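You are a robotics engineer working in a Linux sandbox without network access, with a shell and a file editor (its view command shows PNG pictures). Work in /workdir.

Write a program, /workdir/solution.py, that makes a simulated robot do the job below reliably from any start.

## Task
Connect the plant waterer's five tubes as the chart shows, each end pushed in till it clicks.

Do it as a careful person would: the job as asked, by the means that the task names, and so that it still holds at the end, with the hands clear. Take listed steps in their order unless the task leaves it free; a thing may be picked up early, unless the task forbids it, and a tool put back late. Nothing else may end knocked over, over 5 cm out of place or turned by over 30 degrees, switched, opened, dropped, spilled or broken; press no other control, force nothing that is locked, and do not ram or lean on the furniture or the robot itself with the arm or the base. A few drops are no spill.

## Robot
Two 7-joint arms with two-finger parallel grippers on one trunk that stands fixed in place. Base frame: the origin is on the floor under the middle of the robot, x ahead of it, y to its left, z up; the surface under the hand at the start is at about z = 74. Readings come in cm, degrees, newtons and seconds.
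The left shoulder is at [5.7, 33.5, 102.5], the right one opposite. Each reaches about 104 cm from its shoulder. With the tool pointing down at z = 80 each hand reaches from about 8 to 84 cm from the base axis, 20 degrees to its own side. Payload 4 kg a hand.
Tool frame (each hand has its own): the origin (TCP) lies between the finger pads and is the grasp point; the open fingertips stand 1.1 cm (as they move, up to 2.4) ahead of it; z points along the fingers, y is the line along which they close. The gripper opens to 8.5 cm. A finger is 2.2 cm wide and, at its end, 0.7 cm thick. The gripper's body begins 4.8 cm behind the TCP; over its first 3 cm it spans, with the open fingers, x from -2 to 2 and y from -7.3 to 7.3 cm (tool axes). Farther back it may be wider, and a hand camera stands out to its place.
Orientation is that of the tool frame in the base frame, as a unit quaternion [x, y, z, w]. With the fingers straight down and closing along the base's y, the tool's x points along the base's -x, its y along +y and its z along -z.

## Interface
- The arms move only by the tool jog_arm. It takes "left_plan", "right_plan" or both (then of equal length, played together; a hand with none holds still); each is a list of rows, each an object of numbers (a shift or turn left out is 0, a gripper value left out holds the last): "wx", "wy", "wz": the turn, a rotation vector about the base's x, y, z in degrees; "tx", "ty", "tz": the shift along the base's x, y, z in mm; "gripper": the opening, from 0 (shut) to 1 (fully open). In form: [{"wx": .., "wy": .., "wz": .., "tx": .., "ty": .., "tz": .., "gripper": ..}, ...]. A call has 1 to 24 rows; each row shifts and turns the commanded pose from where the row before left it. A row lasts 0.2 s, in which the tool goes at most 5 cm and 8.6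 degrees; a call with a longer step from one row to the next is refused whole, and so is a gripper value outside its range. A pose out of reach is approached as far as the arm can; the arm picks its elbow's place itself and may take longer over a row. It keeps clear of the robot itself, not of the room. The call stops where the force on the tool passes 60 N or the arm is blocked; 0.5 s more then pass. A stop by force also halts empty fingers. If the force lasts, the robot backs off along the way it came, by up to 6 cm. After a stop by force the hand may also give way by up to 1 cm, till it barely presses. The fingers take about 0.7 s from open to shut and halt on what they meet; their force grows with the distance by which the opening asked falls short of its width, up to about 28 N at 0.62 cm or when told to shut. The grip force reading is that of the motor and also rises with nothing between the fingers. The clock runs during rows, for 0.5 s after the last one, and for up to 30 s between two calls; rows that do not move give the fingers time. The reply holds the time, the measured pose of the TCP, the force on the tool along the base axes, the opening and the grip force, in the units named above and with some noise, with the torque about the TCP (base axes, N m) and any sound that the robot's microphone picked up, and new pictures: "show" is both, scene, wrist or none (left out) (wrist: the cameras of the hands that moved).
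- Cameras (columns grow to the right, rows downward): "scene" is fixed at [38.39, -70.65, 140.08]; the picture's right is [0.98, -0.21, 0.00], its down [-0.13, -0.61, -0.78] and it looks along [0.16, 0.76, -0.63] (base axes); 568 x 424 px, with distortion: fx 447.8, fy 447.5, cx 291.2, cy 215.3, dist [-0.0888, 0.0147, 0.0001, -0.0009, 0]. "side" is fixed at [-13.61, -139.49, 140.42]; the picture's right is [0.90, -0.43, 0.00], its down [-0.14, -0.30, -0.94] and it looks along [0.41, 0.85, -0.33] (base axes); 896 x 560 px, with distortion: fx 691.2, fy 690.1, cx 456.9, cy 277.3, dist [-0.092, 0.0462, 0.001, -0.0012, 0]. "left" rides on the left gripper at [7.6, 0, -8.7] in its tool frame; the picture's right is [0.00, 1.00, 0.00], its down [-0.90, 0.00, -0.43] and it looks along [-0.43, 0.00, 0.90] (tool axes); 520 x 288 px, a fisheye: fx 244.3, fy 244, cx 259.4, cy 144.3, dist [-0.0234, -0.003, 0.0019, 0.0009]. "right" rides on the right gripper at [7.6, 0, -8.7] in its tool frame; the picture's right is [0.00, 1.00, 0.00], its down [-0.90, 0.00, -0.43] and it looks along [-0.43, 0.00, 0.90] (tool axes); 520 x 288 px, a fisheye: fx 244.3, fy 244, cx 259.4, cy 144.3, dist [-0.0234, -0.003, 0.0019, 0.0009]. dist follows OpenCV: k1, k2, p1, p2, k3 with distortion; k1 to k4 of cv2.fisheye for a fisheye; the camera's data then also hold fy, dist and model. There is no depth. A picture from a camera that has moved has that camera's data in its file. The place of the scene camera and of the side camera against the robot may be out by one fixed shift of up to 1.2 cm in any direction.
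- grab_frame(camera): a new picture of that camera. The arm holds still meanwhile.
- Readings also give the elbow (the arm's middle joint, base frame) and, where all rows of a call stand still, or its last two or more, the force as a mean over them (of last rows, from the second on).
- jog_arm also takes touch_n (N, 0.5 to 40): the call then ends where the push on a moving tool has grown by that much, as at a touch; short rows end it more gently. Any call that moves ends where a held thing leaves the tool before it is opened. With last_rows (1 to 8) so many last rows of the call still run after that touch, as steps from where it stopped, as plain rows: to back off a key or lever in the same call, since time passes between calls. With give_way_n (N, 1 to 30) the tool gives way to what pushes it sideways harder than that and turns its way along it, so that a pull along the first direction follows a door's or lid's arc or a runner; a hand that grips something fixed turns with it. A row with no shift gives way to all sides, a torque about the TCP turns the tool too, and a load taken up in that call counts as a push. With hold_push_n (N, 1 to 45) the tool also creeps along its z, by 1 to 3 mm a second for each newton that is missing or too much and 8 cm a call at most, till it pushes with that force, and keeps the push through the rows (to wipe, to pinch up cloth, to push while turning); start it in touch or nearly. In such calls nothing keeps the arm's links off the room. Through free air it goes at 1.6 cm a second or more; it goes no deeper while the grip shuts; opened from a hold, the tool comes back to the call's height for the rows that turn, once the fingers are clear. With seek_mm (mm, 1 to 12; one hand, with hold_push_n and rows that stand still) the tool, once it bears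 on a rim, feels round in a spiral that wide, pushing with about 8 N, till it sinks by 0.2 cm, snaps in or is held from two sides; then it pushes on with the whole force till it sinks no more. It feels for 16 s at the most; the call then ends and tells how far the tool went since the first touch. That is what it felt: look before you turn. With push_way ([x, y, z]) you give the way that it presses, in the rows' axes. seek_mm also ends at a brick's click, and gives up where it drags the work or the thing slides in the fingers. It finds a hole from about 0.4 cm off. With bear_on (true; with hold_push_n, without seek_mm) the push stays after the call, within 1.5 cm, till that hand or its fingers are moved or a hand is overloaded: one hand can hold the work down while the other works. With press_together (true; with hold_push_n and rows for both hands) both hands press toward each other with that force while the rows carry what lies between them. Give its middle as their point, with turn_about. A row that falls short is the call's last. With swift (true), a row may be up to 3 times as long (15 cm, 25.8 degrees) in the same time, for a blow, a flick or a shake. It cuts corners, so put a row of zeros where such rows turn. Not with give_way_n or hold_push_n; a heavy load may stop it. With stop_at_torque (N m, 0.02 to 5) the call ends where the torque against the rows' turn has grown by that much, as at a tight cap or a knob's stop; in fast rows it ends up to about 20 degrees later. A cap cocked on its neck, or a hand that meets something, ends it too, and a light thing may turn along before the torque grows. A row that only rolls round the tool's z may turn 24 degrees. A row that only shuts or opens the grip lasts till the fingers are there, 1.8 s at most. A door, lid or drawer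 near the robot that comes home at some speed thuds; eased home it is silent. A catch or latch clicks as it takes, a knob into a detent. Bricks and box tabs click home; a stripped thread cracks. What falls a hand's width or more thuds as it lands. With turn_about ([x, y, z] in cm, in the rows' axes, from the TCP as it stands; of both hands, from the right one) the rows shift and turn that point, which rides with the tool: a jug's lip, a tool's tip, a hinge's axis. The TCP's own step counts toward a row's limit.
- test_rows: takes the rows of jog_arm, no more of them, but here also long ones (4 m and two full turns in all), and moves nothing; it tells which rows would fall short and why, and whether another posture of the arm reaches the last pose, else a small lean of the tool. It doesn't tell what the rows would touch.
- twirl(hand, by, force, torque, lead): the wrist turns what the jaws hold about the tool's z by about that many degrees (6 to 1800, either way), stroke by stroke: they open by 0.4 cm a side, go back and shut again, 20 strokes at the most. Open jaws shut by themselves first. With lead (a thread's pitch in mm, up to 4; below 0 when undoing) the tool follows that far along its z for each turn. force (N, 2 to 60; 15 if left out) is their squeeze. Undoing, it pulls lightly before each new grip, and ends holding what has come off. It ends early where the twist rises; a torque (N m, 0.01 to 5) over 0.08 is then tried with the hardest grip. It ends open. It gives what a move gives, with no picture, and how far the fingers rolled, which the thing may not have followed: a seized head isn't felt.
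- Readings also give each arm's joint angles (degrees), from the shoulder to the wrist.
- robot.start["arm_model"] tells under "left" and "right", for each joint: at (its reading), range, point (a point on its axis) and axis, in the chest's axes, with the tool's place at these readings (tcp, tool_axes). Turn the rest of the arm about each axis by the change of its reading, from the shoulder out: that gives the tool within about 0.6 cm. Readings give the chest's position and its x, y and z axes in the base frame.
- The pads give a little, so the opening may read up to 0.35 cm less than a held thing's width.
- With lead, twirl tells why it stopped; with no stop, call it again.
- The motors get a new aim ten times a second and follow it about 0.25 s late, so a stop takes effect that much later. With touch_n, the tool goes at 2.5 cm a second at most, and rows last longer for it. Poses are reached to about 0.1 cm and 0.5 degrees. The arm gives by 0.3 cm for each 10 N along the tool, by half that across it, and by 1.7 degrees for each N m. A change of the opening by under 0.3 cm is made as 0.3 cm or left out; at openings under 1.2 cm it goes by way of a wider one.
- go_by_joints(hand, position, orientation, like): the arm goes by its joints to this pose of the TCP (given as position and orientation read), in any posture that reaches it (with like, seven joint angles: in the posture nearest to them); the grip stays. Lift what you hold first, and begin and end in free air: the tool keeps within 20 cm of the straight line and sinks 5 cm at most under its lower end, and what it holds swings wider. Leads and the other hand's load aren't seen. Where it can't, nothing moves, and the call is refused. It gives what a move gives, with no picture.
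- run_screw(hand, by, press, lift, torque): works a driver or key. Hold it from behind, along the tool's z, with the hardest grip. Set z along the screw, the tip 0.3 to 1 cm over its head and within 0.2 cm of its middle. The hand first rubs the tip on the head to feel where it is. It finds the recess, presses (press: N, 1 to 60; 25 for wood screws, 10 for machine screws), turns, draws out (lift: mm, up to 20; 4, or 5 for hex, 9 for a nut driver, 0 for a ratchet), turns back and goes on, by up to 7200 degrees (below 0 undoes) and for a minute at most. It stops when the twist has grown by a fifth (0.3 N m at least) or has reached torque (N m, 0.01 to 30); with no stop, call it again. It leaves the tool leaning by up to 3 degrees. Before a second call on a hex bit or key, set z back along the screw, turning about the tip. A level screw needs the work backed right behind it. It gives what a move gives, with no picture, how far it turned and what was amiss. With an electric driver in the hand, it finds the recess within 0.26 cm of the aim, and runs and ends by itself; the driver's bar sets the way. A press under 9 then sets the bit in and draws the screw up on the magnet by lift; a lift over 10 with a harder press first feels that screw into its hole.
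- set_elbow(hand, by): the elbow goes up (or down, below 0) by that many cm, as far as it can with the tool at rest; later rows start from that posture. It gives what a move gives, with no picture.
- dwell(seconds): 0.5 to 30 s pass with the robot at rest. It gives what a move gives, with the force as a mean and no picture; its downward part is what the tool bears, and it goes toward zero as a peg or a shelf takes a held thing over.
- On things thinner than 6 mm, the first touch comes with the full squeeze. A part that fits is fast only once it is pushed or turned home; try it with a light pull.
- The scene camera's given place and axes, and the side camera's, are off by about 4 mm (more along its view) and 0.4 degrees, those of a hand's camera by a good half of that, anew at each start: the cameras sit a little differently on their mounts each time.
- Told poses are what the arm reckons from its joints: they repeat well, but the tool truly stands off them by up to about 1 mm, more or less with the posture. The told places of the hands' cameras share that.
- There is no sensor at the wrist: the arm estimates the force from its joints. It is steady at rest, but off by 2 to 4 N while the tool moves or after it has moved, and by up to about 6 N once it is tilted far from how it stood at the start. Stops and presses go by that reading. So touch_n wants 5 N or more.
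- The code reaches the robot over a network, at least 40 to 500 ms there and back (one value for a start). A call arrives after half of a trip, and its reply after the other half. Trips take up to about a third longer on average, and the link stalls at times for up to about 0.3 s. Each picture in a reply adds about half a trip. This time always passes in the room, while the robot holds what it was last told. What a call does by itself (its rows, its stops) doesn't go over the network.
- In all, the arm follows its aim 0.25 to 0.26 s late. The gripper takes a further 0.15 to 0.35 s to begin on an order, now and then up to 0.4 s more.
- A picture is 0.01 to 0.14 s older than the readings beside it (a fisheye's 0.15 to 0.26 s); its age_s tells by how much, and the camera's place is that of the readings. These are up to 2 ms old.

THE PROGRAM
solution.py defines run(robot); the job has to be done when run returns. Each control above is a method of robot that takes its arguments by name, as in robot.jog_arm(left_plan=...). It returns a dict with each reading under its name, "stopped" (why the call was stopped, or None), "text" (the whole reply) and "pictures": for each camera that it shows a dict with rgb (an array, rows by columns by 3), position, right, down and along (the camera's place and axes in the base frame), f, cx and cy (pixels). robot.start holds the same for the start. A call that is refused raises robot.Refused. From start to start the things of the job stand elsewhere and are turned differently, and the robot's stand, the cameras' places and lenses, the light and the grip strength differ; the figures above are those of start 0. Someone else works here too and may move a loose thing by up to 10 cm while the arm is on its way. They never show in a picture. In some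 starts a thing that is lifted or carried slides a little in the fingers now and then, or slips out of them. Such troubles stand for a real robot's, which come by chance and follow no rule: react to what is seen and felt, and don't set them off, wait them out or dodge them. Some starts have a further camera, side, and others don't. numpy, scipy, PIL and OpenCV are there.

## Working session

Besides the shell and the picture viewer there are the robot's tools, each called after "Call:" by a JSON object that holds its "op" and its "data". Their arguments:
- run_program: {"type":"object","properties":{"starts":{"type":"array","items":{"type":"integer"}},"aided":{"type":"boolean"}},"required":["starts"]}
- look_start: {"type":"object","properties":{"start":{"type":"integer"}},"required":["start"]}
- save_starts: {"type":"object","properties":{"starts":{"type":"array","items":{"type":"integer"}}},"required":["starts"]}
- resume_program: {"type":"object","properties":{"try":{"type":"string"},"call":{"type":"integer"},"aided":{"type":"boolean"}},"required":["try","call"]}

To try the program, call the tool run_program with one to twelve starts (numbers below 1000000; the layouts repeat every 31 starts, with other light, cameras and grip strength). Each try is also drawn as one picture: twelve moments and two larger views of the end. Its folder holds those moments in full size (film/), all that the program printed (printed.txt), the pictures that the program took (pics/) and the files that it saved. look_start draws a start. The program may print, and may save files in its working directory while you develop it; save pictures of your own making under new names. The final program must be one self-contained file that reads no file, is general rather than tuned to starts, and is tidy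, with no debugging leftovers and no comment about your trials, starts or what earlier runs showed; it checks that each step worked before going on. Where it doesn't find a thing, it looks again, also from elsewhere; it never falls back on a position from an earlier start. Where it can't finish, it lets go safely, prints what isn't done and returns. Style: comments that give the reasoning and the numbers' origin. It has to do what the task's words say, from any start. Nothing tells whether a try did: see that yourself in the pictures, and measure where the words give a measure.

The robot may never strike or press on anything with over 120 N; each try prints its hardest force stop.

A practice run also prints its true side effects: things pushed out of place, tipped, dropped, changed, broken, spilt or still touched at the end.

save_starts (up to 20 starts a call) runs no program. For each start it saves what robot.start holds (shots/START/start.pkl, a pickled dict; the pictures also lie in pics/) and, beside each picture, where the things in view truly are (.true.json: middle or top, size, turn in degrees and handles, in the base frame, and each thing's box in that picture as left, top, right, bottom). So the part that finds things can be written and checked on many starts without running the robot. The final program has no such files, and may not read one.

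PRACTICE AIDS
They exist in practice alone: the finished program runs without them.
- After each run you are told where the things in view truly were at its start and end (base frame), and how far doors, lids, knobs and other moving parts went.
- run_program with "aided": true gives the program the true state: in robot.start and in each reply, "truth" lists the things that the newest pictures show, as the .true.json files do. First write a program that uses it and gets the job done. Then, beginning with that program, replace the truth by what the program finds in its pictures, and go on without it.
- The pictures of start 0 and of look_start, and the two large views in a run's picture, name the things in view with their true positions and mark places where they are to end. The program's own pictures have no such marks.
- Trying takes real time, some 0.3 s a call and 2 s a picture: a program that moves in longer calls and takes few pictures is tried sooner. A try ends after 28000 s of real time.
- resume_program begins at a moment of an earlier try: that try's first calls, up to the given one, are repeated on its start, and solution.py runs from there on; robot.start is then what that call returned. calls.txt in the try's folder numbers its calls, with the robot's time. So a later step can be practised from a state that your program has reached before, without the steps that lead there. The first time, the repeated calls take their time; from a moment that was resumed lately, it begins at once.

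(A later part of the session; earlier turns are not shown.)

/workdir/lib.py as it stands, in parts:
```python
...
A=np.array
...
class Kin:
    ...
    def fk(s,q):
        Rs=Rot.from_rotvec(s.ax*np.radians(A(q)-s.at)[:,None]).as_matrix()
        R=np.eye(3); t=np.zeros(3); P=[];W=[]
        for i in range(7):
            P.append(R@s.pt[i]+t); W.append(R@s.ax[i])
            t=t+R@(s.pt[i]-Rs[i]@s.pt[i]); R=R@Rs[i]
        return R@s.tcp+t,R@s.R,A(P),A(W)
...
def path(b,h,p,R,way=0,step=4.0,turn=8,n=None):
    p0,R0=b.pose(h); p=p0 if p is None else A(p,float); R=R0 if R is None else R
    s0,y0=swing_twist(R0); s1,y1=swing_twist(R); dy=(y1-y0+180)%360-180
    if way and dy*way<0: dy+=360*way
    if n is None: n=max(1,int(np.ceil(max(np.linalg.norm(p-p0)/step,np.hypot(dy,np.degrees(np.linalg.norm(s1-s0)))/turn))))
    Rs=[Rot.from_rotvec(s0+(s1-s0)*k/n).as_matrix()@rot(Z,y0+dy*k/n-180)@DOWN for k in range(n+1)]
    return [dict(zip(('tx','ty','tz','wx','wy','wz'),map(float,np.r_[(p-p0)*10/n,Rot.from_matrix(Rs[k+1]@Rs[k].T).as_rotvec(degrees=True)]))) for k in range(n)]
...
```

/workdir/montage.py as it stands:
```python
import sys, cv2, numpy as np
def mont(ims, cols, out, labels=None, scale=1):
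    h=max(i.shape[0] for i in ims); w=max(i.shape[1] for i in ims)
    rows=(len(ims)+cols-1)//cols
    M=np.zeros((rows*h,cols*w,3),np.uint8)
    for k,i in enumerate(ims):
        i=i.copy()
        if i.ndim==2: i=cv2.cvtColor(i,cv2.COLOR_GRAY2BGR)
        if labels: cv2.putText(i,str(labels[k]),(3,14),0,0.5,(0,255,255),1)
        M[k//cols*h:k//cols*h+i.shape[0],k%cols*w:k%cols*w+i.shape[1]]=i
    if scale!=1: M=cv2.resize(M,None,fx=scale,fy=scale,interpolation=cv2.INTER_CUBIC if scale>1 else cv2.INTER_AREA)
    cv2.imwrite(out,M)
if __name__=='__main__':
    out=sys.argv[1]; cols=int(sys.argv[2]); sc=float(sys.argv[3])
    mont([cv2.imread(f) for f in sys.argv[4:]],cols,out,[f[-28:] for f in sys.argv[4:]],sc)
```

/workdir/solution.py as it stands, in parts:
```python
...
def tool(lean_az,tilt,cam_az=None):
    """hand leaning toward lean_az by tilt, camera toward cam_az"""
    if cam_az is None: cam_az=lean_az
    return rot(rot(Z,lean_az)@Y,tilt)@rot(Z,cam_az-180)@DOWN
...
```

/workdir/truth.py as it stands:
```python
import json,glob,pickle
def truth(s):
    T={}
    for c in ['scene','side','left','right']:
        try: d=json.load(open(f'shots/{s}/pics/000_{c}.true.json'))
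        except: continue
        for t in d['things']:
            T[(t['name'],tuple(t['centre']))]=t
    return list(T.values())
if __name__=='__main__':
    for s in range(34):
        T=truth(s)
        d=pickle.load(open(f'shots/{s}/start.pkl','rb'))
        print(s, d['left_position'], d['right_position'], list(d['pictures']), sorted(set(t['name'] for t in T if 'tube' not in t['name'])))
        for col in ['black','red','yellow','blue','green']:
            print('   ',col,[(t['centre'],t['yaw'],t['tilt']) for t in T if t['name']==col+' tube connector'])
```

View /workdir/tmp/a.png

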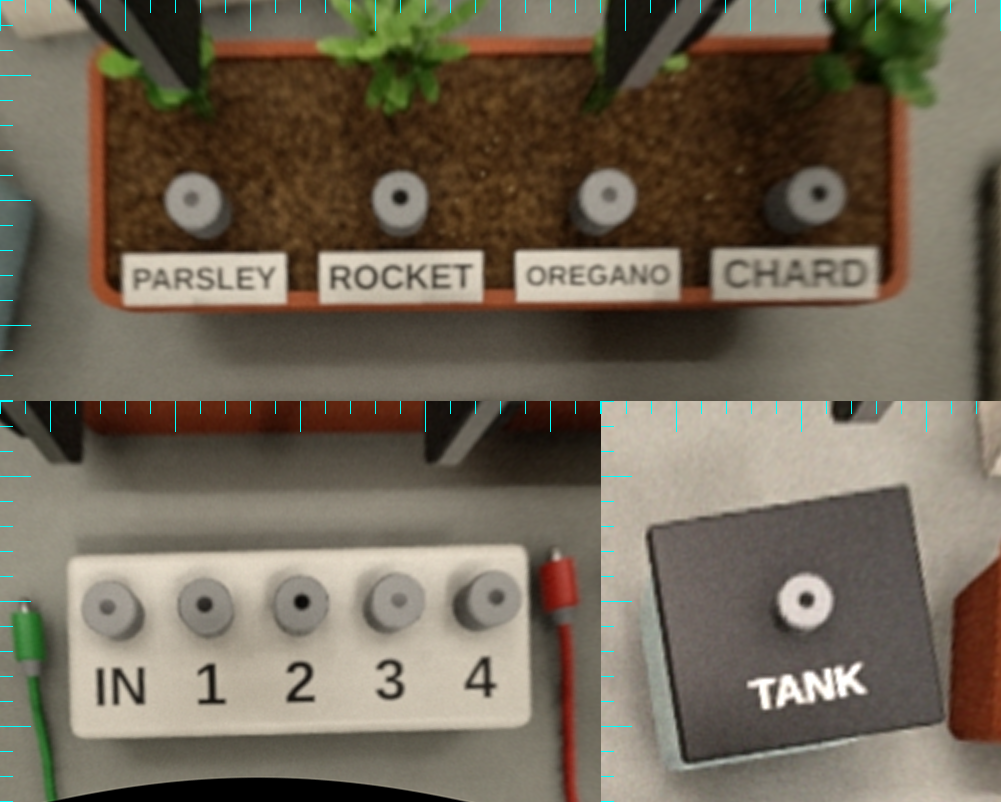

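```bash
cd /workdir; mkdir -p src; cat > src/a_base.py <<'E'
import cv2
import numpy as np
from scipy import ndimage
from scipy.optimize import least_squares
from scipy.spatial import cKDTree
from scipy.spatial.transform import Rotation

X, Y, Z = np.eye(3)
TABLE = 74.0

# A plug, measured in close pictures: a coloured barrel, a steel spigot ahead of it and a grey
# cone behind it. Its place is the barrel's middle, its axis points to the spigot.
BARREL_R, BARREL_HALF = 0.7, 1.3
SPIGOT, CONE, CONE_R = 0.8, 0.8, 0.5
TUBE_R = 0.25
# A port is an upright grey boss with a dark mouth. Its place is the middle of its top.
BOSS_R, BOSS_HEIGHT, MOUTH_R = 1.1, 1.2, 0.3

# Shares of red, green and blue in the tubes' colours once the table is balanced to grey.
HUES = {"red": (0.60, 0.215, 0.185), "yellow": (0.487, 0.417, 0.096),
        "blue": (0.157, 0.29, 0.553), "green": (0.235, 0.50, 0.265)}


def unit(v):
    v = np.asarray(v, float)
    return v / np.maximum(np.linalg.norm(v, axis=-1, keepdims=True), 1e-9)


def dist(a, b):
    return float(np.linalg.norm(np.asarray(a) - b))


def turn(axis, degrees):
    return Rotation.from_rotvec(unit(axis) * np.radians(degrees)).as_matrix()


def heading(azimuth):
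    """The level unit vector at this azimuth (0 ahead, 90 to the robot's left)."""
    return np.array([np.cos(np.radians(azimuth)), np.sin(np.radians(azimuth)), 0.0])


def azimuth_of(v):
    return float(np.degrees(np.arctan2(v[1], v[0])))


def angle_between(a, b):
    return float(np.degrees(np.arccos(np.clip(unit(a) @ unit(b), -1, 1))))


def wrap(degrees):
    return (degrees + 180) % 360 - 180


def ramp(x, low, high):
    """0 at low, 1 at high and straight in between; high may be the smaller one."""
    return np.clip((x - low) / (high - low), 0, 1)


def grid(low, high, step):
    """Points that fill a box, as an array of shape (nx, ny, nz, 3)."""
    steps = np.broadcast_to(step, 3)
    axes = [np.arange(a, b + 1e-6, s) for a, b, s in zip(low, high, steps)]
    return np.stack(np.meshgrid(*axes, indexing="ij"), -1)


def directions(middle, spread, step):
    """Unit vectors about step degrees apart that lie within spread degrees of middle."""
    count = int(41253 / step ** 2)                   # a sphere has 41253 square degrees
    k = np.arange(count) + 0.5
    z, a = 1 - 2 * k / count, k * np.pi * (3 - 5 ** 0.5)
    v = np.stack([np.sqrt(1 - z * z) * np.cos(a), np.sqrt(1 - z * z) * np.sin(a), z], -1)
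    return v[v @ unit(middle) >= np.cos(np.radians(spread))]
E
cat > src/b_vision.py <<'E'


# ---------------------------------------------------------------------------- seeing

class View:
    """One picture of a hand's fisheye camera, balanced so that the table is (1, 1, 1)."""

    def __init__(self, picture, grey=None):
        self.eye = np.array(picture["position"], float)
        self.axes = np.array([picture[k] for k in ("right", "down", "along")], float)
        self.focal = np.array([picture["f"], picture["fy"]], float)
        self.middle = np.array([picture["cx"], picture["cy"]], float)
        self.lens = np.array(picture["dist"], float)
        self.rgb = picture["rgb"].astype(np.float32)
        # The lens's round rim cuts off the corners, about 255 px from the middle.
        rows, cols = np.indices(self.rgb.shape[:2])
        self.free = (np.hypot(cols - self.middle[0], rows - self.middle[1]) < 250).astype(np.float32)
        self.grey = self.table_colour() if grey is None else grey
        self.rgb /= self.grey.astype(np.float32)
        self.masks = {}

    def table_colour(self):
        """The table fills most of what lies before the robot, so the median is its colour."""
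        spots = grid([34, -35, TABLE], [60, 35, TABLE], 1.0).reshape(-1, 3)
        colours = self.at(self.rgb, spots[self.sees(spots)])
        return np.median(colours, axis=0) if len(colours) > 50 else np.median(self.rgb, axis=(0, 1))

    def project(self, points):
        p = (np.asarray(points, float) - self.eye) @ self.axes.T
        r = np.hypot(p[..., 0], p[..., 1]) + 1e-12
        t = np.arctan2(r, p[..., 2])
        s = t * np.polyval(np.r_[self.lens[::-1], 1], t * t) / r
        return p[..., :2] * s[..., None] * self.focal + self.middle

    def cm_per_pixel(self, point):
        return dist(point, self.eye) / self.focal[0]

    @staticmethod
    def sample(image, pixels):
        """The image's values at pixels of any shape; 0 outside of it."""
        flat = pixels.reshape(-1, 2).astype(np.float32)
        padded = np.zeros((len(flat) // 1024 + 1, 1024, 2), np.float32)
        padded.reshape(-1, 2)[:len(flat)] = np.clip(flat, -9, 9999)
        values = cv2.remap(image, padded, None, cv2.INTER_LINEAR)
        return values.reshape(-1, *image.shape[2:])[:len(flat)].reshape(pixels.shape[:-1] + image.shape[2:])

    def at(self, image, points):
        return self.sample(image, self.project(points))

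    def sees(self, points):
        return self.at(self.free, points) > 0.5

    def hide(self, corners):
        """Marks the outline of a convex body, such as a finger, as showing nothing."""
        outline = cv2.convexHull(np.clip(self.project(corners), -2000, 2000).astype(np.int32))
        cv2.fillConvexPoly(self.free, outline, 0)

    def blurred(self, image, point, cm):
        return cv2.GaussianBlur(image, (0, 0), max(cm / self.cm_per_pixel(point), 0.5))

    def mask(self, colour):
        """How far each pixel has this tube's colour, from 0 to 1."""
        if colour not in self.masks:
            rgb = cv2.GaussianBlur(self.rgb, (0, 0), 0.7)
            # The added 0.06 keeps the grain of dark pixels from passing for colour.
            tint = (rgb + 0.06) / (rgb + 0.06).sum(-1, keepdims=True) - 1 / 3
            depth = np.linalg.norm(tint, axis=-1) + 1e-6
            if colour == "black":
                # A black barrel has 0.2 to 0.5 of the table's brightness.
                mask = ramp(rgb.max(-1), 0.72, 0.48) * ramp(depth, 0.11, 0.06)
            else:
                hue = np.array(HUES[colour]) - 1 / 3
                off = np.degrees(np.arccos(np.clip(tint @ unit(hue) / depth, -1, 1)))
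                # The trough's terracotta is only some 13 degrees of hue from the red.
                near, far = (7, 15) if colour == "red" else (14, 26)
                mask = ramp(depth / np.linalg.norm(hue), 0.22, 0.55) * ramp(off, far, near)
            self.masks[colour] = (mask * self.free).astype(np.float32)
        return self.masks[colour]

    def strength(self, colour):
        """Like mask, but linear in the pixels' values, so that blur doesn't shift its edges."""
        way = -np.ones(3) / 3 if colour == "black" else unit(np.array(HUES[colour]) - 1 / 3)
        return (self.rgb @ way).astype(np.float32)

    def edges(self, image, points, outward, reach, signed):
        """Looks for an edge across each point, up to reach pixels either way.

        Gives the edges' pixels, their normals and their steepness. With signed, only an edge
        counts at which the image falls outward.
        """
        pixels = self.project(points)
        across = unit(np.cross(outward, points - self.eye))
        along = self.project(points + 0.1 * across) - pixels
        normal = unit(along[:, ::-1] * [1, -1])
        normal *= np.sign((normal * (self.project(points + 0.1 * outward) - pixels)).sum(1))[:, None]
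        steps = np.arange(-reach - 1, reach + 1.01, 0.25)
        spots = (pixels[:, None, None] + steps[:, None, None] * normal[:, None, None]
                 + np.array([-1, 0, 1])[:, None] * along[:, None, None])
        slope = -4 * ndimage.gaussian_filter1d(self.sample(image, spots).mean(2), 3, axis=1, order=1)
        slope = np.maximum(slope, 0) if signed else np.linalg.norm(slope, axis=-1)
        peaks = (slope[:, 1:-1] >= slope[:, :-2]) & (slope[:, 1:-1] > slope[:, 2:])
        rating = slope[:, 1:-1] * peaks * np.exp(-(steps[1:-1] / reach) ** 2) * (abs(steps[1:-1]) <= reach)
        k, i = rating.argmax(1) + 1, np.arange(len(points))
        before, top, after = slope[i, k - 1], slope[i, k], slope[i, k + 1]
        shift = steps[k] + 0.125 * np.clip((after - before) / (2 * top - before - after + 1e-9), -1, 1)
        shown = (self.sample(self.free, spots[:, [0, -1], 1]).min(1) > 0.5) & (rating.max(1) > 0)
        return pixels + shift[:, None] * normal, normal, top * shown


def fit_outline(views, images, outline, guess, prior, signed, reaches):
    """Moves a model till its outline lies on the edges of all views.

    outline(view, parameters) gives points and their outward directions; prior(parameters) gives
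    further residuals. Returns the parameters and the share of the outline that met an edge.
    """
    x = np.append(guess, 0.0)       # the last one: by how many pixels blur swells the outline
    for reach in reaches:
        found = [v.edges(im, *outline(v, x[:-1]), reach, signed) for v, im in zip(views, images)]
        steep = np.concatenate([f[2] for f in found])
        weight = np.minimum(steep / max(np.percentile(steep, 60), 0.02), 1)

        def misses(y):
            return np.concatenate([((v.project(outline(v, y[:-1])[0]) - pixels) * normal).sum(1) + y[-1]
                                   for v, (pixels, normal, _) in zip(views, found)])

        for _ in range(2):          # edges are good to about 0.5 px; strays lose their weight
            trust = weight / np.sqrt(1 + (misses(x) / (0.35 * reach)) ** 2) / 0.5
            x = least_squares(lambda y: np.r_[misses(y) * trust, prior(y[:-1]), y[-1] / 0.3], x,
                              diff_step=1e-5, max_nfev=8).x
    return x[:-1], float(np.mean((abs(misses(x)) < 1.0) & (weight > 0.3)))


class Plug:
    """A plug's place and axis, and how well it matched."""

    def __init__(self, place, axis, score=0.0):
        self.place, self.axis, self.score = np.array(place, float), unit(axis), score

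    @property
    def tip(self):
        return self.place + (BARREL_HALF + SPIGOT) * self.axis


def plug_outline(view, place, axis):
    """Points on the edges between a barrel's colour and the rest, and their outward directions."""
    side = unit(np.cross(axis, place - view.eye))
    near = np.cross(axis, side)
    near *= np.sign(near @ (view.eye - place))
    points, outward = [], []
    for s in (-1.0, -0.6, -0.2, 0.2, 0.6, 1.0):
        for sign in (1, -1):
            points.append(place + s * axis + sign * BARREL_R * side)
            outward.append(sign * side)
    # An end that faces away shows its rim's near half. On an end that faces the camera the
    # colour ends at the far half of the rim, and at the near half of the cone's foot.
    for end in (1, -1):
        middle = place + end * BARREL_HALF * axis
        facing = end * axis @ (view.eye - middle) > 0
        if not facing:
            arcs = [(BARREL_R, 1, t) for t in (-0.5, -0.35, -0.15, 0.15, 0.35, 0.5)]
        elif end == 1:
            arcs = [(BARREL_R, -1, t) for t in (-0.55, -0.48, -0.4, 0.4, 0.48, 0.55)]
        else:
            arcs = [(CONE_R, 1, t) for t in (-0.3, -0.2, -0.07, 0.07, 0.2, 0.3)]
        for r, half, t in arcs:
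            points.append(middle + t * side + half * np.sqrt(r * r - t * t) * near)
            outward.append(end * axis)
    return np.array(points), np.array(outward)


def plug_scores(view, colour, places, axes):
    """How like a plug each place looks with each axis; about 1 for a clean one, 0 for none."""
    ray = unit(places - view.eye)[:, None]
    cos = (ray * axes).sum(-1, keepdims=True)
    along = unit(axes - cos * ray)
    sin = np.sqrt(1 - cos ** 2)
    end = BARREL_HALF * sin + 0.6 * BARREL_R * abs(cos)
    pixels = view.project(places)[:, None]
    slopes = np.stack([view.project(places + 0.1 * e) - pixels[:, 0] for e in (X, Y, Z)], 1) * 10
    along, side = along @ slopes, np.cross(ray, along) @ slopes
    mask = view.mask(colour)

    def mean(lengths, widths):
        return np.mean([view.sample(mask, pixels + s * along + t * side)
                        for s in lengths for t in widths], axis=0)

    inside = mean([k * end for k in (-0.78, -0.3, 0.3, 0.78)], (-0.45, 0, 0.45))
    beside = mean([k * end for k in (-0.7, 0, 0.7)], (-1.0, 1.0))
    beyond = mean([end + 0.4, -end - 0.4], (-0.5, 0.5))
    # The tube tells the plug's back from its front.
    tube = mean([-end - 1.2, -end - 1.8], (-0.2, 0, 0.2)) - mean([end + 1.2, end + 1.8], (-0.2, 0, 0.2))
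    return 0.85 * inside - 0.55 * beside - 0.35 * beyond + 0.2 * tube


def refine_plug(views, colour, plug, slack=(0.6, 0.6, 0.6), lean=0.3, frame=np.eye(3)):
    """Fits a plug to the edges. slack (cm, along frame's columns) and lean (rad) say how far
    off the given plug may be."""
    def outline(view, x):
        return plug_outline(view, x[:3], unit(x[3:]))

    def prior(x):
        return np.r_[(x[:3] - plug.place) @ frame / slack, (x[3:] - plug.axis) / lean]

    first = max(2.5, 0.3 / views[0].cm_per_pixel(plug.place))
    x, share = fit_outline(views, [v.strength(colour) for v in views], outline,
                           np.r_[plug.place, plug.axis], prior, True, (first, 2.5, 1.8))
    return Plug(x[:3], x[3:], share)


def find_plugs(views, colour, places, axes, most=2):
    """The plugs of this colour among the places and axes on offer, the likeliest first."""
    places = places.reshape(-1, 3)
    middle = places.mean(0)
    # Blurred by half a barrel's radius, a barrel stays over 0.6 and a tube falls under it.
    thick = np.array([v.at(v.blurred(v.mask(colour), middle, 0.35), places) for v in views])
    broad = np.array([v.at(v.blurred(v.mask(colour), middle, 1.5), places) for v in views])
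    rating = np.where(thick.min(0) > 0.5, (thick - broad).mean(0), 0)
    best = np.argsort(-rating)[:max(60000 // len(axes), 300)]
    places = places[best[rating[best] > 0.1]]
    if not len(places):
        return []
    scores = np.mean([plug_scores(v, colour, places, axes) for v in views], axis=0)
    plugs = []
    while len(plugs) < most and scores.max() > 0.42:
        i, k = np.unravel_index(scores.argmax(), scores.shape)
        plugs.append(Plug(places[i], axes[k], float(scores[i, k])))
        # Another plug may touch this one, but can't overlap it.
        off = places - places[i]
        lengthwise = off @ axes[k]
        scores[(abs(lengthwise) < 2.4) & (np.linalg.norm(off - lengthwise[:, None] * axes[k], axis=1) < 1.25)] = 0
    return plugs


def port_outline(view, place):
    """Points on a port's rim and mouth, and their outward directions."""
    angles = np.radians(np.r_[np.arange(0, 360, 15), np.arange(0, 360, 30)])
    outward = np.stack([np.cos(angles), np.sin(angles), 0 * angles], -1)
    return place + outward * np.r_[[BOSS_R] * 24, [MOUTH_R] * 12][:, None], outward


def find_port(views, guess, within, slack=0.25):
    """A port's place within so many cm of the guess, and the share of its outline that shows.
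    slack (cm) is how far off the guess's height may be."""
    places = grid(guess - [within, within, 0], guess + [within, within, 0], 0.07).reshape(-1, 3)
    scores = 0
    for view in views:
        ring, outward = port_outline(view, np.zeros(3))
        # The foot of the boss and its flanks tell the top's rim from the foot's.
        toward = unit((view.eye - guess) * [1, 1, 0])
        front = np.flatnonzero(outward[:24] @ toward > 0.2)[::2]
        flanks = np.cross(Z, toward) * np.array([[1], [-1], [1], [-1]])
        ring = np.r_[ring, ring[front] - BOSS_HEIGHT * Z, BOSS_R * flanks - np.outer([0.4, 0.4, 0.8, 0.8], Z)]
        outward = np.r_[outward, outward[front], flanks]
        along = view.project(guess + ring + 0.1 * np.cross(outward, Z)) - view.project(guess + ring)
        normal = unit(along[:, ::-1] * [1, -1])
        light = view.blurred(np.sqrt(view.rgb[..., 2].copy()), guess, 0.07)
        slopes = np.dstack([cv2.Sobel(light, -1, 1, 0), cv2.Sobel(light, -1, 0, 1)]) / 8
        across = abs((view.at(slopes, places[:, None] + ring) * normal).sum(-1))
        # Steepness per cm, capped so that one strong edge can't outweigh a whole faint ring.
        scores = scores + np.minimum(across / view.cm_per_pixel(guess), 0.3).mean(1)
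    coarse = places[scores.argmax()]

    def prior(x):
        return (x - coarse) / [1.0, 1.0, slack]

    return fit_outline(views, [v.rgb for v in views], port_outline, coarse, prior, False, (2.5, 2.0, 1.5))


class Part:
    """The pump, the trough or the tank: how it looks from above, and where it stands.

    Its own axes are u (away from the robot) and v (to the left), from the middle of its ports.
    """

    def __init__(self, ports, top, face, body, shade, marks):
        self.ports = ports          # each port's v
        self.top = top              # height of the ports' tops
        self.face = face            # height of the face they stand on
        self.body = body            # least u, greatest u and half the length along v
        self.shade = shade          # brightness of the face, and of the ports
        self.marks = marks          # patches on the face: u, v, half sizes, brightness
        self.place, self.yaw = None, 0.0

    def to_room(self, points):
        return np.asarray(points, float) @ turn(Z, self.yaw).T + self.place * [1, 1, 0]

    def port(self, name):
        return self.to_room([0, self.ports[name], self.top])

    def template(self, yaw, step):
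        u0, u1, half = self.body
        size = step * np.ceil(np.array([max(-u0, u1) + 1.5, half + 1.5, 0]) / step)
        u, v, _ = np.moveaxis(grid(-size, size, step)[:, :, 0] @ turn(Z, yaw), -1, 0)
        image = np.where((u > u0) & (u < u1) & (abs(v) < half), self.shade[0], 1.0)
        for mu, mv, du, dv, shade in self.marks:
            image[(abs(u - mu) < du) & (abs(v - mv) < dv)] = shade
        for pv in self.ports.values():
            image[np.hypot(u, v - pv) < BOSS_R] = self.shade[1]
        return cv2.GaussianBlur(image.astype(np.float32), (0, 0), 1.0), size

    def match(self, views, low=(24, -42), high=(80, 48)):
        """The best match of the template in a map of the face's plane: score, place and yaw."""
        step, best = 0.3, (0.0, None, 0.0)
        height = (self.top + self.face) / 2
        margin = np.array([9, self.body[2] + 2, 0])
        spots = grid([*low, height] - margin, [*high, height] + margin, step)[:, :, 0]
        for view in views:
            image = np.where(view.sees(spots), np.minimum(view.at(view.rgb[..., 2].copy(), spots), 1.7), 1)
            for yaw in range(-45, 46, 3):
                template, size = self.template(yaw, step)
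                scores = cv2.matchTemplate(image.astype(np.float32), template, cv2.TM_CCOEFF_NORMED)
                i, k = np.unravel_index(scores.argmax(), scores.shape)
                if scores[i, k] > best[0]:
                    best = (float(scores[i, k]), spots[i, k] + size, float(yaw))
        return best


def make_parts():
    """Sizes as measured in rectified close pictures; brightness is that against the table."""
    pump = dict(zip(("IN", "1", "2", "3", "4"), 3.85 * np.array([2, 1, 0, -1, -2])))
    trough = dict(zip(("PARSLEY", "ROCKET", "OREGANO", "CHARD"), 8.25 * np.array([1.5, 0.5, -0.5, -1.5])))
    return {
        "pump": Part(pump, 79.6, 78.4, (-5.5, 2.5, 10.0), (1.6, 0.9),
                     [(-3.2, v, 0.8, 0.5, 1.1) for v in pump.values()]),
        "trough": Part(trough, 81.8, 80.6, (-4.5, 6.7, 17.0), (0.25, 1.3),
                       [(-3.2, v, 1.0, 3.4, 1.4) for v in trough.values()]),
        "tank": Part({"TANK": 0.0}, 85.2, 84.0, (-6.5, 3.9, 5.7), (0.4, 1.4), [(-3.6, 0, 0.6, 2.4, 1.2)]),
    }
E
cat > load.py <<'E'
import glob,pickle,time
exec(''.join(open(f).read() for f in sorted(glob.glob('/workdir/src/*.py'))))
from montage import mont
def show(v,scale=1):
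    return cv2.resize(np.clip(v.rgb[...,::-1]*125,0,255).astype(np.uint8),None,fx=scale,fy=scale,interpolation=cv2.INTER_CUBIC)
def crop(v,centre,pts=None,half=3.0,size=220):
    c=v.project(centre); h=half/v.cm_per_pixel(centre); k=size/(2*h)
    M=np.array([[k,0,size/2-k*c[0]],[0,k,size/2-k*c[1]]])
    im=cv2.warpAffine(show(v),M,(size,size),flags=cv2.INTER_CUBIC)
    if pts is not None:
        for p in v.project(pts): cv2.circle(im,tuple(int(x) for x in np.round((M[:,:2]@p+M[:,2]))),1,(255,0,255),-1)
    return im
E
cat > tmp/m.py <<'E'
import sys; sys.path.insert(0,'.')
from load import *
from truth import truth
import json
out={}
for s in range(34):
    d=pickle.load(open(f'shots/{s}/start.pkl','rb'))
    V=[View(d['pictures'][c]) for c in ('left','right')]
    P=make_parts(); t0=time.time(); line=''
    for n,p in P.items():
        sc,p.place,p.yaw=p.match(V)
        line+=f' {n} {sc:.2f} {p.place[:2].round(1)} {p.yaw:.0f} |'
    out[s]={n:(p.place,p.yaw) for n,p in P.items()}
    print(s,line,[(t['name'][-6:],t['centre'][:2],t['yaw']+90) for t in truth(s) if 'tube' not in t['name'] and 'funnel' not in t['name']])
print(time.time()-t0)
pickle.dump(out,open('tmp/layouts.pkl','wb'))
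E
python3 tmp/m.py
```

```text
0  pump 0.83 [49.8 -1.8] -3 | trough 0.70 [63.6 -7. ] -3 | tank 0.74 [65.7 17.8] -12 | []
1  pump 0.82 [47.1  8.7] 0 | trough 0.61 [ 72.3 -39.1] 18 | tank 0.66 [24.9 28.9] 6 | []
2  pump 0.86 [45.  -6.3] 3 | trough 0.78 [ 59.1 -12.1] 0 | tank 0.87 [59.1 18.4] -12 | [('r tank', [58.9, 18.7], -13.0)]
3  pump 0.85 [49.8 -1.5] 3 | trough 0.65 [62.4 -8.8] 0 | tank 0.80 [66.3 16. ] -3 | [('trough', [64.0, -8.9], -1.0)]
4  pump 0.85 [52.8  3.9] 3 | trough 0.70 [25.5 19.1] 0 | tank 0.86 [67.8 25. ] 12 | [('p pump', [52.0, 3.7], 4.0)]
5  pump 0.89 [45.  -2.4] 0 | trough 0.76 [58.2 -3.1] 3 | tank 0.83 [58.5 24.7] 3 | [('r tank', [57.7, 24.4], 0.0)]
6  pump 0.89 [45.6 -7.2] -6 | trough 0.72 [ 57.6 -10. ] -3 | tank 0.90 [59.7 17.5] 9 | [('trough', [59.1, -9.9], -2.0)]
7  pump 0.84 [48.3  7.5] 0 | trough 0.64 [58.5  2. ] -3 | tank 0.63 [ 54. -41.] 9 | []
8  pump 0.86 [41.1 -6.3] -3 | trough 0.74 [ 52.8 -12.7] -3 | tank 0.82 [57.9 13. ] 3 | [('r tank', [57.6, 13.7], 2.0)]
9  pump 0.83 [51.9  2.4] 0 | trough 0.64 [70.5 48.2] -45 | tank 0.83 [67.8 23.8] -3 | []
10  pump 0.82 [40.5 -7.5] 9 | trough 0.79 [ 52.8 -11.5] 3 | tank 0.72 [53.7 18.1] 3 | []
11  pump 0.82 [39.6 -2.4] -3 | trough 0.78 [52.8 -6.1] -3 | tank 0.72 [55.2 23.5] 15 | []
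12  pump 0.86 [51.6  4.8] 3 | trough 0.63 [62.7 -0.7] 3 | tank 0.80 [63.9 25.9] -9 | [('r tank', [63.6, 25.9], -11.0)]
13  pump 0.63 [36.6  4.8] 3 | trough 0.83 [47.4 -2.8] 0 | tank 0.77 [53.1 22. ] -6 | [('trough', [48.6, -2.7], 1.0)]
14  pump 0.85 [50.7 -6.6] -9 | trough 0.64 [70.2 40.7] -42 | tank 0.86 [66.6 16. ] 27 | [('p pump', [50.1, -6.8], -10.0)]
15  pump 0.90 [49.5 -2.7] -6 | trough 0.67 [68.7 47.9] -42 | tank 0.83 [64.2 19.3] 3 | []
16  pump 0.76 [39.6 -1.8] 0 | trough 0.83 [52.2 -6.4] 0 | tank 0.73 [55.2 21.1] -12 | [('r tank', [54.7, 21.8], -13.0)]
17  pump 0.59 [42.3  2.1] 3 | trough 0.75 [51.9 -0.4] 0 | tank 0.75 [54.6 26.5] -15 | []
18  pump 0.83 [51.6  4.2] 9 | trough 0.71 [ 74.7 -36.7] 45 | tank 0.73 [64.8 24.7] -6 | []
19  pump 0.74 [42.6  2.4] 3 | trough 0.77 [53.4 -2.5] 0 | tank 0.82 [56.4 25. ] 9 | []
20  pump 0.84 [45.3 -2.7] -6 | trough 0.70 [58.5 -6.7] 3 | tank 0.65 [61.2 20.8] -21 | []
21  pump 0.79 [ 41.1 -11.1] 6 | trough 0.80 [ 53.1 -15.7] -3 | tank 0.85 [55.8 11.2] -9 | [('r tank', [55.0, 11.6], -10.0)]
22  pump 0.75 [42. -3.] 0 | trough 0.72 [52.2 -8.5] 0 | tank 0.79 [59.4 16.9] -9 | []
23  pump 0.86 [50.7  3.3] 6 | trough 0.68 [63.  -0.4] -3 | tank 0.76 [64.8 25.6] -9 | []
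24  pump 0.84 [44.7  8.4] 0 | trough 0.66 [58.5  2.9] 0 | tank 0.61 [ 53.1 -39.2] 12 | []
25  pump 0.85 [46.2  3.9] 3 | trough 0.64 [57.6 -1.9] 0 | tank 0.86 [59.7 28.6] 12 | []
26  pump 0.84 [51.6 -1.8] 3 | trough 0.64 [76.5 47. ] -45 | tank 0.77 [66.6 20.8] -3 | [('p pump', [50.8, -1.9], 2.0)]
27  pump 0.85 [44.7  3.6] 3 | trough 0.82 [57.6 -0.7] -3 | tank 0.71 [60.  25.6] -3 | []
28  pump 0.85 [52.5 -6. ] 0 | trough 0.63 [ 63.3 -11.2] 0 | tank 0.86 [63.6 18.4] -3 | [('r tank', [63.3, 18.5], -5.0)]
29  pump 0.84 [51.6 -1.8] 6 | trough 0.66 [70.2 47.9] -45 | tank 0.86 [64.8 22.3] -9 | [('trough', [64.3, -7.5], 1.0)]
30  pump 0.86 [ 51.  -12.3] -6 | trough 0.68 [73.2 37.7] -42 | tank 0.86 [66.3 10.3] -15 | [('p pump', [50.3, -12.2], -6.0)]
31  pump 0.83 [49.8 -1.8] -3 | trough 0.67 [63.3 -7.3] -6 | tank 0.70 [65.7 19. ] -12 | []
32  pump 0.82 [47.1  8.7] 0 | trough 0.67 [73.2 16.7] 45 | tank 0.63 [ 54.3 -40.1] 12 | []
33  pump 0.79 [45.3 -6.9] 3 | trough 0.73 [ 59.4 -11.8] 0 | tank 0.84 [59.4 18.4] -12 | [('r tank', [58.9, 18.7], -13.0)]
0.3179280757904053
```

```bash
cd /workdir; cat > tmp/m.py <<'E'
import sys; sys.path.insert(0,'.')
from lib import *
st=pickle.load(open('shots/2/start.pkl','rb'))
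for run in ('runs/004_start2','runs/005_start2'):
  L=[st]+[r for t,r in pickle.load(open(run+'/log.pkl','rb')) if 'left_position' in r]
  for h in ('left','right'):
    K=Kin(st,h)
    for a,b in zip(L,L[1:]):
        q=A(a[h+'_joint angles']); q1=A(b[h+'_joint angles'])
        if abs(q-q1).max()<2: continue
        p0,R0,_,_=K.fk(q); p1,R1,_,_=K.fk(q1)
        w=Rot.from_matrix(R1@R0.T).as_rotvec()
        for k in range(1,31):
            pt=p0+(p1-p0)*k/30; Rt=Rot.from_rotvec(w*k/30).as_matrix()@R0
            for it in range(2):
                p,R,P,W=K.fk(q); J=np.r_[np.cross(W,p-P).T/100,W.T]
                e=np.r_[(pt-p)/100,Rot.from_matrix(Rt@R.T).as_rotvec()]
                q=q+np.degrees(np.linalg.pinv(J)@e)
        print(h,q1.round(),(q-q1).round(1),'fkerr',(p1-b[h+'_position']).round(2),b[h+'_elbow'])
E
python3 tmp/m.py
```

```text
left [-47.   9. -50.  99.   7.  75. 175.] [21.2 -3.1 25.4  0.5 -4.7 -0.4  5.2] fkerr [-0.    0.01  0.  ] [9.79, 38.19, 144.11]
right [  6.  46. -53.  69.  15.  96. 125.] [-0.1  0.1 -0.2 -0.   0.1  0.  -0.1] fkerr [-0.03 -0.03  0.07] [35.6, -30.7, 132.3]
right [  8.  46. -45.  89.  35.  60. 118.] [-0.1  0.1 -0.2 -0.   0.1  0.1 -0.1] fkerr [-0.01  0.01 -0.01] [35.51, -29.7, 132.3]
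right [  7.  42. -47.  84.  31.  68. 121.] [-0.  0. -0. -0.  0.  0. -0.] fkerr [ 0.08 -0.01  0.08] [33.4, -30.49, 134.3]
right [  6.  51. -44.  65.  34.  76. 133.] [-0.1  0.1 -0.2 -0.   0.1  0.1 -0.1] fkerr [0.04 0.03 0.05] [38.4, -30.4, 129.21]
right [-17.  35. -52. 100.  32.  60. 141.] [-0.1  0.1 -0.2 -0.   0.1  0.1 -0.1] fkerr [ 0.04 -0.03  0.02] [28.7, -40.9, 137.09]
right [-12.  44. -44. 106.  41.  48. 134.] [ 0.  -0.   0.1  0.  -0.  -0.   0. ] fkerr [ 0.02 -0.01  0.07] [34.39, -39.7, 132.81]
right [-10.  48. -40. 108.  46.  41. 130.] [ 0. -0.  0.  0. -0. -0.  0.] fkerr [0.07 0.02 0.03] [36.51, -38.79, 130.91]
right [-15.  40. -48. 103.  36.  54. 137.] [ 0.1 -0.1  0.1  0.  -0.1 -0.1  0.1] fkerr [-0.03 -0.07  0.03] [31.5, -40.6, 135.09]
right [-24.  28. -58. 102.  26.  65. 145.] [ 0.  -0.   0.1  0.  -0.1 -0.   0.1] fkerr [ 0.07 -0.05  0.04] [23.18, -41.68, 139.88]
right [-33.  15. -66.  85.  14.  89. 155.] [-0.1  0.1 -0.2 -0.   0.1  0.  -0.1] fkerr [-0.01 -0.02 -0.02] [13.91, -39.19, 143.4]
left [  7.  25. -32.  94.  14.  66. 134.] [ 0.2 -0.1  0.3  0.  -0.2 -0.   0.2] fkerr [ 0.    0.02 -0.01] [23.7, 31.5, 140.59]
left [  8.  29. -30.  97.  16.  58. 130.] [ 0.2 -0.1  0.2  0.  -0.1 -0.   0.1] fkerr [ 0.03 -0.04  0.01] [26.1, 30.6, 139.4]
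left [ 14.  44. -23. 106.  27.  36. 121.] [ 0.5 -0.2  0.8  0.  -1.  -0.2  0.9] fkerr [ 0.03 -0.05  0.06] [34.1, 26.49, 133.1]
left [  8.  26. -32.  98.  16.  60. 128.] [-0.1  0.  -0.2 -0.   0.1  0.  -0.1] fkerr [-0.02 -0.03  0.01] [24.29, 31.0, 140.3]
left [  6.  20. -34.  90.  12.  73. 131.] [ 0.2 -0.1  0.3  0.  -0.1 -0.   0.1] fkerr [ 0.02 -0.    0.07] [20.31, 32.0, 142.0]
left [ 15.  16. -23.  82.   6.  82.  73.] [ 0.2 -0.   0.3  0.  -0.1 -0.   0.1] fkerr [ 0.    0.03 -0.  ] [17.5, 30.41, 142.89]
left [ 24.  14. -13.  73.   3.  92.  11.] [ 0.1 -0.   0.1  0.  -0.  -0.   0. ] fkerr [0.04 0.05 0.02] [15.69, 29.31, 143.3]
left [ 29.  14.  -6.  66.   2. 100. -35.] [ 0.1 -0.   0.2  0.  -0.  -0.   0. ] fkerr [-0.04 -0.02  0.02] [15.2, 28.48, 143.31]
left [ 38.  -2. -12.  92.  23.  72. -54.] [-0.2  0.  -0.1 -0.  -0.  -0.   0. ] fkerr [0.03 0.01 0.07] [5.02, 34.5, 144.49]
left [  42.   -4.  -26.  121.   63.   56. -103.] [ 0.4  0.   0.4  0.   0.   0.  -0. ] fkerr [ 0.04 -0.01  0.02] [4.01, 35.6, 144.4]
left [ 34.  13.   0.  78.  -0.  89. -34.] [-5.8  0.3 -7.7 -0.2  1.8  0.  -1.8] fkerr [0.07 0.01 0.  ] [14.21, 28.1, 143.49]
left [ 23.  28. -10.  52.  -6. 118. -34.] [ 5.1 -0.5 10.4  0.3 -3.8  0.5  3.5] fkerr [ 0.02 -0.03  0.02] [23.99, 26.09, 139.91]
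right [-16.  23. -42.  82.  15.  80.  94.] [-0.3  0.1 -0.5 -0.   0.2  0.1 -0.2] fkerr [ 0.02 -0.01  0.02] [21.09, -38.11, 141.4]
right [-14.  20. -35.  85.  11.  79.  68.] [-0.2  0.1 -0.3 -0.   0.1  0.  -0.1] fkerr [-0.01 -0.03  0.06] [19.6, -37.11, 142.09]
right [ -3.  19. -22.  84.   7.  78.  10.] [-0.5  0.1 -0.7 -0.   0.2  0.  -0.2] fkerr [-0.01  0.02  0.  ] [19.49, -34.21, 142.3]
right [  3.  19. -16.  84.   5.  78. -20.] [-0.2  0.  -0.3 -0.   0.1  0.  -0.1] fkerr [0.05 0.01 0.02] [19.4, -32.89, 142.4]
right [  5.  20. -13.  90.  -6.  68. -47.] [-0.2  0.  -0.2 -0.   0.1 -0.  -0.1] fkerr [ 0.07 -0.01  0.04] [20.0, -32.4, 142.2]
right [  5.  22. -12.  96. -20.  58. -71.] [ 1.2 -0.1  1.7  0.  -0.8  0.2  0.7] fkerr [-0.01  0.03 -0.04] [21.62, -32.19, 141.6]
right [  6.  25. -10. 100. -32.  52. -85.] [-0.2  0.  -0.3 -0.   0.2 -0.1 -0.1] fkerr [0.04 0.01 0.08] [23.5, -31.79, 140.71]
```

```bash
cd /workdir; cat > src/c_motion.py <<'E'


# ---------------------------------------------------------------------------- moving

DOWN = np.diag([-1.0, 1.0, -1.0])   # fingers down, camera toward the robot
FULL_OPENING = 8.5
CAMERA = np.array([7.6, 0.0, -8.7])


def tool_axes(camera_azimuth, tilt=0.0, lean_azimuth=None):
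    """The hand with its camera toward one azimuth, leaning by tilt toward that or another one."""
    lean = camera_azimuth if lean_azimuth is None else lean_azimuth
    return turn(heading(lean + 90), tilt) @ turn(Z, camera_azimuth - 180) @ DOWN


def lean_and_spin(axes):
    """Splits an orientation into a lean (a level rotation vector) and the camera's azimuth."""
    up = -axes[:, 2]
    lean = unit(np.cross(Z, up)) * np.arccos(np.clip(up[2], -1, 1))
    return lean, azimuth_of(Rotation.from_rotvec(-lean).apply(axes[:, 0]))


class Leg:
    """A stretch of a hand's way: straight, with lean and spin changing evenly."""

    def __init__(self, start, end, extra_spin=0):
        self.start, self.end = start, end
        self.lean, self.spin = lean_and_spin(start[1])
        lean, spin = lean_and_spin(end[1])
        self.more_lean, self.more_spin = lean - self.lean, wrap(spin - self.spin) + extra_spin
        self.length = dist(start[0], end[0])
        self.angle = np.hypot(np.degrees(np.linalg.norm(self.more_lean)), self.more_spin)

    def pose(self, share):
        lean = Rotation.from_rotvec(self.lean + share * self.more_lean).as_matrix()
        return (self.start[0] + share * (self.end[0] - self.start[0]),
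                lean @ tool_axes(self.spin + share * self.more_spin))

    def rows(self, shares):
        poses = [self.pose(s) for s in shares]
        steps = [np.r_[10 * (b[0] - a[0]), Rotation.from_matrix(b[1] @ a[1].T).as_rotvec(degrees=True)]
                 for a, b in zip(poses, poses[1:])]
        return [dict(zip(("tx", "ty", "tz", "wx", "wy", "wz"), map(float, s))) for s in steps]


class Arm:
    """One arm: its last readings, and a model of how its joints will move."""

    def __init__(self, name, start):
        self.name, self.side = name, 1 if name == "left" else -1
        model = start["arm_model"][name]
        chest, origin = np.array(start["chest axes"]).T, np.array(start["chest position"])
        self.zero, self.limit = np.array(model["at"]), np.array(model["range"])
        self.points = np.array(model["point"]) @ chest.T + origin
        self.hinges = unit(np.array(model["axis"]) @ chest.T)
        self.tool = chest @ model["tcp"] + origin, chest @ np.array(model["tool_axes"]).T
        self.read(start)
        self.aim = self.pose

    def read(self, reply):
        self.place = np.array(reply[self.name + "_position"], float)
        self.axes = Rotation.from_quat(reply[self.name + "_orientation"]).as_matrix()
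        self.joints = np.array(reply[self.name + "_joint angles"], float)
        self.force = np.array(reply.get(self.name + "_mean force", reply[self.name + "_contact_force"]))
        self.opening = reply[self.name + "_width"]

    @property
    def pose(self):
        return self.place, self.axes

    def forward(self, joints):
        """The tool's place and axes, and each joint's point and axis."""
        turns = Rotation.from_rotvec(self.hinges * np.radians(joints - self.zero)[:, None]).as_matrix()
        axes, shift, points, hinges = np.eye(3), np.zeros(3), [], []
        for point, hinge, own in zip(self.points, self.hinges, turns):
            points.append(axes @ point + shift)
            hinges.append(axes @ hinge)
            shift, axes = shift + axes @ (point - own @ point), axes @ own
        return axes @ self.tool[0] + shift, axes @ self.tool[1], np.array(points), np.array(hinges)

    def follow(self, joints, leg):
        """The joints after a leg, and the worst miss on it (cm, or degrees over 3).

        Like the robot, it takes the least joint motion and holds a joint at its limit.
        """
        count, worst = int(max(leg.length / 4, leg.angle / 10)) + 1, 0.0
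        for k in range(1, count + 1):
            goal, goal_axes = leg.pose(k / count)
            for attempt in range(4):
                place, axes, points, hinges = self.forward(joints)
                miss = np.r_[(goal - place) / 20, Rotation.from_matrix(goal_axes @ axes.T).as_rotvec()]
                if attempt == 3 or np.linalg.norm(miss) < 0.003:
                    break
                slopes = np.r_[np.cross(hinges, place - points).T / 20, hinges.T]
                for _ in range(2):
                    step = np.degrees(slopes.T @ np.linalg.solve(slopes @ slopes.T + 1e-3 * np.eye(6), miss))
                    moved = np.clip(joints + step, self.limit[:, 0] + 1, self.limit[:, 1] - 1)
                    slopes = slopes * (moved == joints + step)
                joints = moved
            worst = max(worst, 20 * np.linalg.norm(miss))
        return joints, worst

    def leg_to(self, pose, start=None, joints=None):
        """The leg to a pose. The last joint can't pass its end stop, so the hand may have to
        spin the long way round."""
        start, joints = start or self.aim, self.joints if joints is None else joints
        leg = Leg(start, pose)
        after, miss = self.follow(joints, leg)
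        if miss > 0.5 and abs(after[6]) > 165:
            other = Leg(start, pose, -360 * np.sign(leg.more_spin))
            if self.follow(joints, other)[1] < miss:
                return other
        return leg


class Mishap(Exception):
    """A step didn't work out; the text says how."""


class Rig:
    """The robot with both arms and their cameras."""

    def __init__(self, robot):
        self.robot = robot
        self.arms = {name: Arm(name, robot.start) for name in ("left", "right")}
        self.grey = {}

    def note(self, reply):
        for arm in self.arms.values():
            arm.read(reply)
        return reply

    def jog(self, plans, **options):
        reply = self.note(self.robot.jog_arm(**{arm.name + "_plan": rows for arm, rows in plans.items()},
                                             **options))
        return reply

    def move(self, goals, speed=4.5, opening=None, **options):
        """Takes hands to poses together. speed is in cm a row; the first and last rows are shorter."""
        legs = {arm: arm.leg_to(pose) for arm, pose in goals.items()}
        # The robot takes 8.6 degrees a row at most.
        need = max(max(leg.length / speed, leg.angle / min(8.2, 3 * speed)) for leg in legs.values())
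        sizes = np.r_[0.5, np.ones(max(int(np.ceil(need - 1)), 0)), 0.5]
        shares = np.r_[0, np.cumsum(sizes) / sizes.sum()]
        plans = {arm: leg.rows(shares) for arm, leg in legs.items()}
        for arm, width in (opening or {}).items():
            plans[arm][0]["gripper"] = width / FULL_OPENING
        for k in range(0, len(sizes), 24):
            reply = self.jog({arm: rows[k:k + 24] for arm, rows in plans.items()}, **options)
            if reply["stopped"]:
                break
        for arm, pose in goals.items():
            arm.aim = arm.pose
        return reply

    def grip(self, arm, width):
        return self.jog({arm: [{"gripper": width / FULL_OPENING}]})

    def look(self, arm):
        view = View(self.robot.grab_frame(camera=arm.name)["pictures"][arm.name], self.grey.get(arm.name))
        return view
E
cat > dev.py <<'E'


import pickle, time as _time, traceback
class Spy:
    def __init__(s, robot):
        s._r=robot; s.start=robot.start; s.Refused=robot.Refused; s.log=[('start',{},robot.start)]; s.truth=robot.start.get('truth',[]); s.t=0
    def __getattr__(s,n):
        f=getattr(s._r,n)
        def g(**k):
            r=f(**k); s.log.append((n,k,r)); s.truth=r.get('truth',s.truth); s.t=r.get('time_s',s.t)
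            snd=[l for l in r['text'].split('\n') if not l.startswith(('left','right','chest','time_s','taken')) or 'seek' in l]
            if n!='test_rows' and (r.get('stopped') or snd): print(f'   [{len(s.log)-1} {s.t}]',n,'stopped:',r.get('stopped'),'|',snd)
            return r
        return g
    def ends(s,col): return [t for t in s.truth if t['name']==col+' tube connector']
    def save(s): pickle.dump(s.log,open('log.pkl','wb'))
def say(tag,*arms):
    for a in arms: print(tag,a.name,a.place,'F',a.force,'w',a.opening,'q',a.joints.round())
def run(robot):
    spy=Spy(robot); t0=_time.time()
    try: main(spy)
    except Exception: print(traceback.format_exc())
    finally: spy.save(); print('real',round(_time.time()-t0),'sim',spy.t,'calls',len(spy.log)-1)
E
cat > mk.sh <<'E'
#!/bin/bash
cat src/*.py dev.py "$@" > solution.py; python3 -m py_compile solution.py
E
cat > e3.py <<'E'
def main(robot):
    rig=Rig(robot); L,R=rig.arms['left'],rig.arms['right']
    S=tool_axes(180,10,0)
    rig.move({L:(np.array([40,16,109.]),S),R:(np.array([40,-16,109.]),S)}); say('survey',L,R)
    V=[rig.look(L),rig.look(R)]
    P=make_parts()
    sc,c,yaw=P['pump'].match(V); P['pump'].place,P['pump'].yaw=c,yaw
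    sc,P['trough'].place,P['trough'].yaw=P['trough'].match(V,c[:2]+[7,-12],c[:2]+[18,3])
    sc,P['tank'].place,P['tank'].yaw=P['tank'].match(V,c[:2]+[7,15],c[:2]+[22,30])
    print({n:(p.place,p.yaw) for n,p in P.items()})
    c=c*[1,1,0]
    rig.move({L:(c+[-7,24,98],S),R:(c+[-7,-24,98],S)}); say('side',L,R); rig.look(L); rig.look(R)
    def over(port,az,up,lat=0):
        T=tool_axes(az,30); return (port+[0,0,2.4+up]-1.4*T[:,2]+lat*T[:,1],T)
    rig.move({L:over(P['tank'].port('TANK'),90,9,-2.5),R:over(P['pump'].port('2'),180,14,-2.5)},opening={L:1.4,R:1.4})
    for up,lat in ((5,-2.5),(2,0)):
        rig.move({L:over(P['tank'].port('TANK'),90,up,lat),R:over(P['pump'].port('2'),180,up,lat)}); say('ports',L,R); rig.look(L); rig.look(R)
    rig.move({R:(c+[0,-15,103],tool_axes(-90,20))})
    for up,lat in ((5,-2.5),(2,0)):
        rig.move({R:over(P['trough'].port('OREGANO'),-90,up,lat)}); say('ports',R); rig.look(R)
    rig.move({L:(c+[0,24,103],tool_axes(180)),R:(c+[-5,-20,105],tool_axes(180))},opening={L:2.6,R:2.6}); say('home',L,R)
    for arm,col in ((R,'red'),(L,'green'),(R,'yellow')):
        rig.look(arm); E=robot.ends(col)
        if not E: continue
        e=E[0 if col!='green' else -1]; p=np.array(e['centre']); T=tool_axes(e['yaw']+90+(180 if abs(wrap(e['yaw']+90))<90 else 0))
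        rig.move({arm:(p+[0,0,8],T)},opening={arm:2.6}); rig.look(arm)
        print(col,'moved?',p,[t['centre'] for t in robot.ends(col)])
        rig.move({arm:(p+[0,0,2.0],T)}); rig.grip(arm,0)
        for d in ([0,0,6],[0,0,15],[0,0,30],[8,-10*arm.side,38],[0,0,38],[0,0,15],[0,0,2.1]):
            rig.move({arm:(p+d,T)})
            E=robot.ends(col)
            e=min(E,key=lambda t:dist(t['centre'],arm.place))
            print(col,robot.t,d,'w',arm.opening,((e['centre']-arm.place)@arm.axes).round(1),e['yaw'],e['tilt'])
        rig.grip(arm,2.6); rig.move({arm:(c+[-5,22*arm.side,103],T)})
E
./mk.sh e3.py
```

```text
(no output)
```

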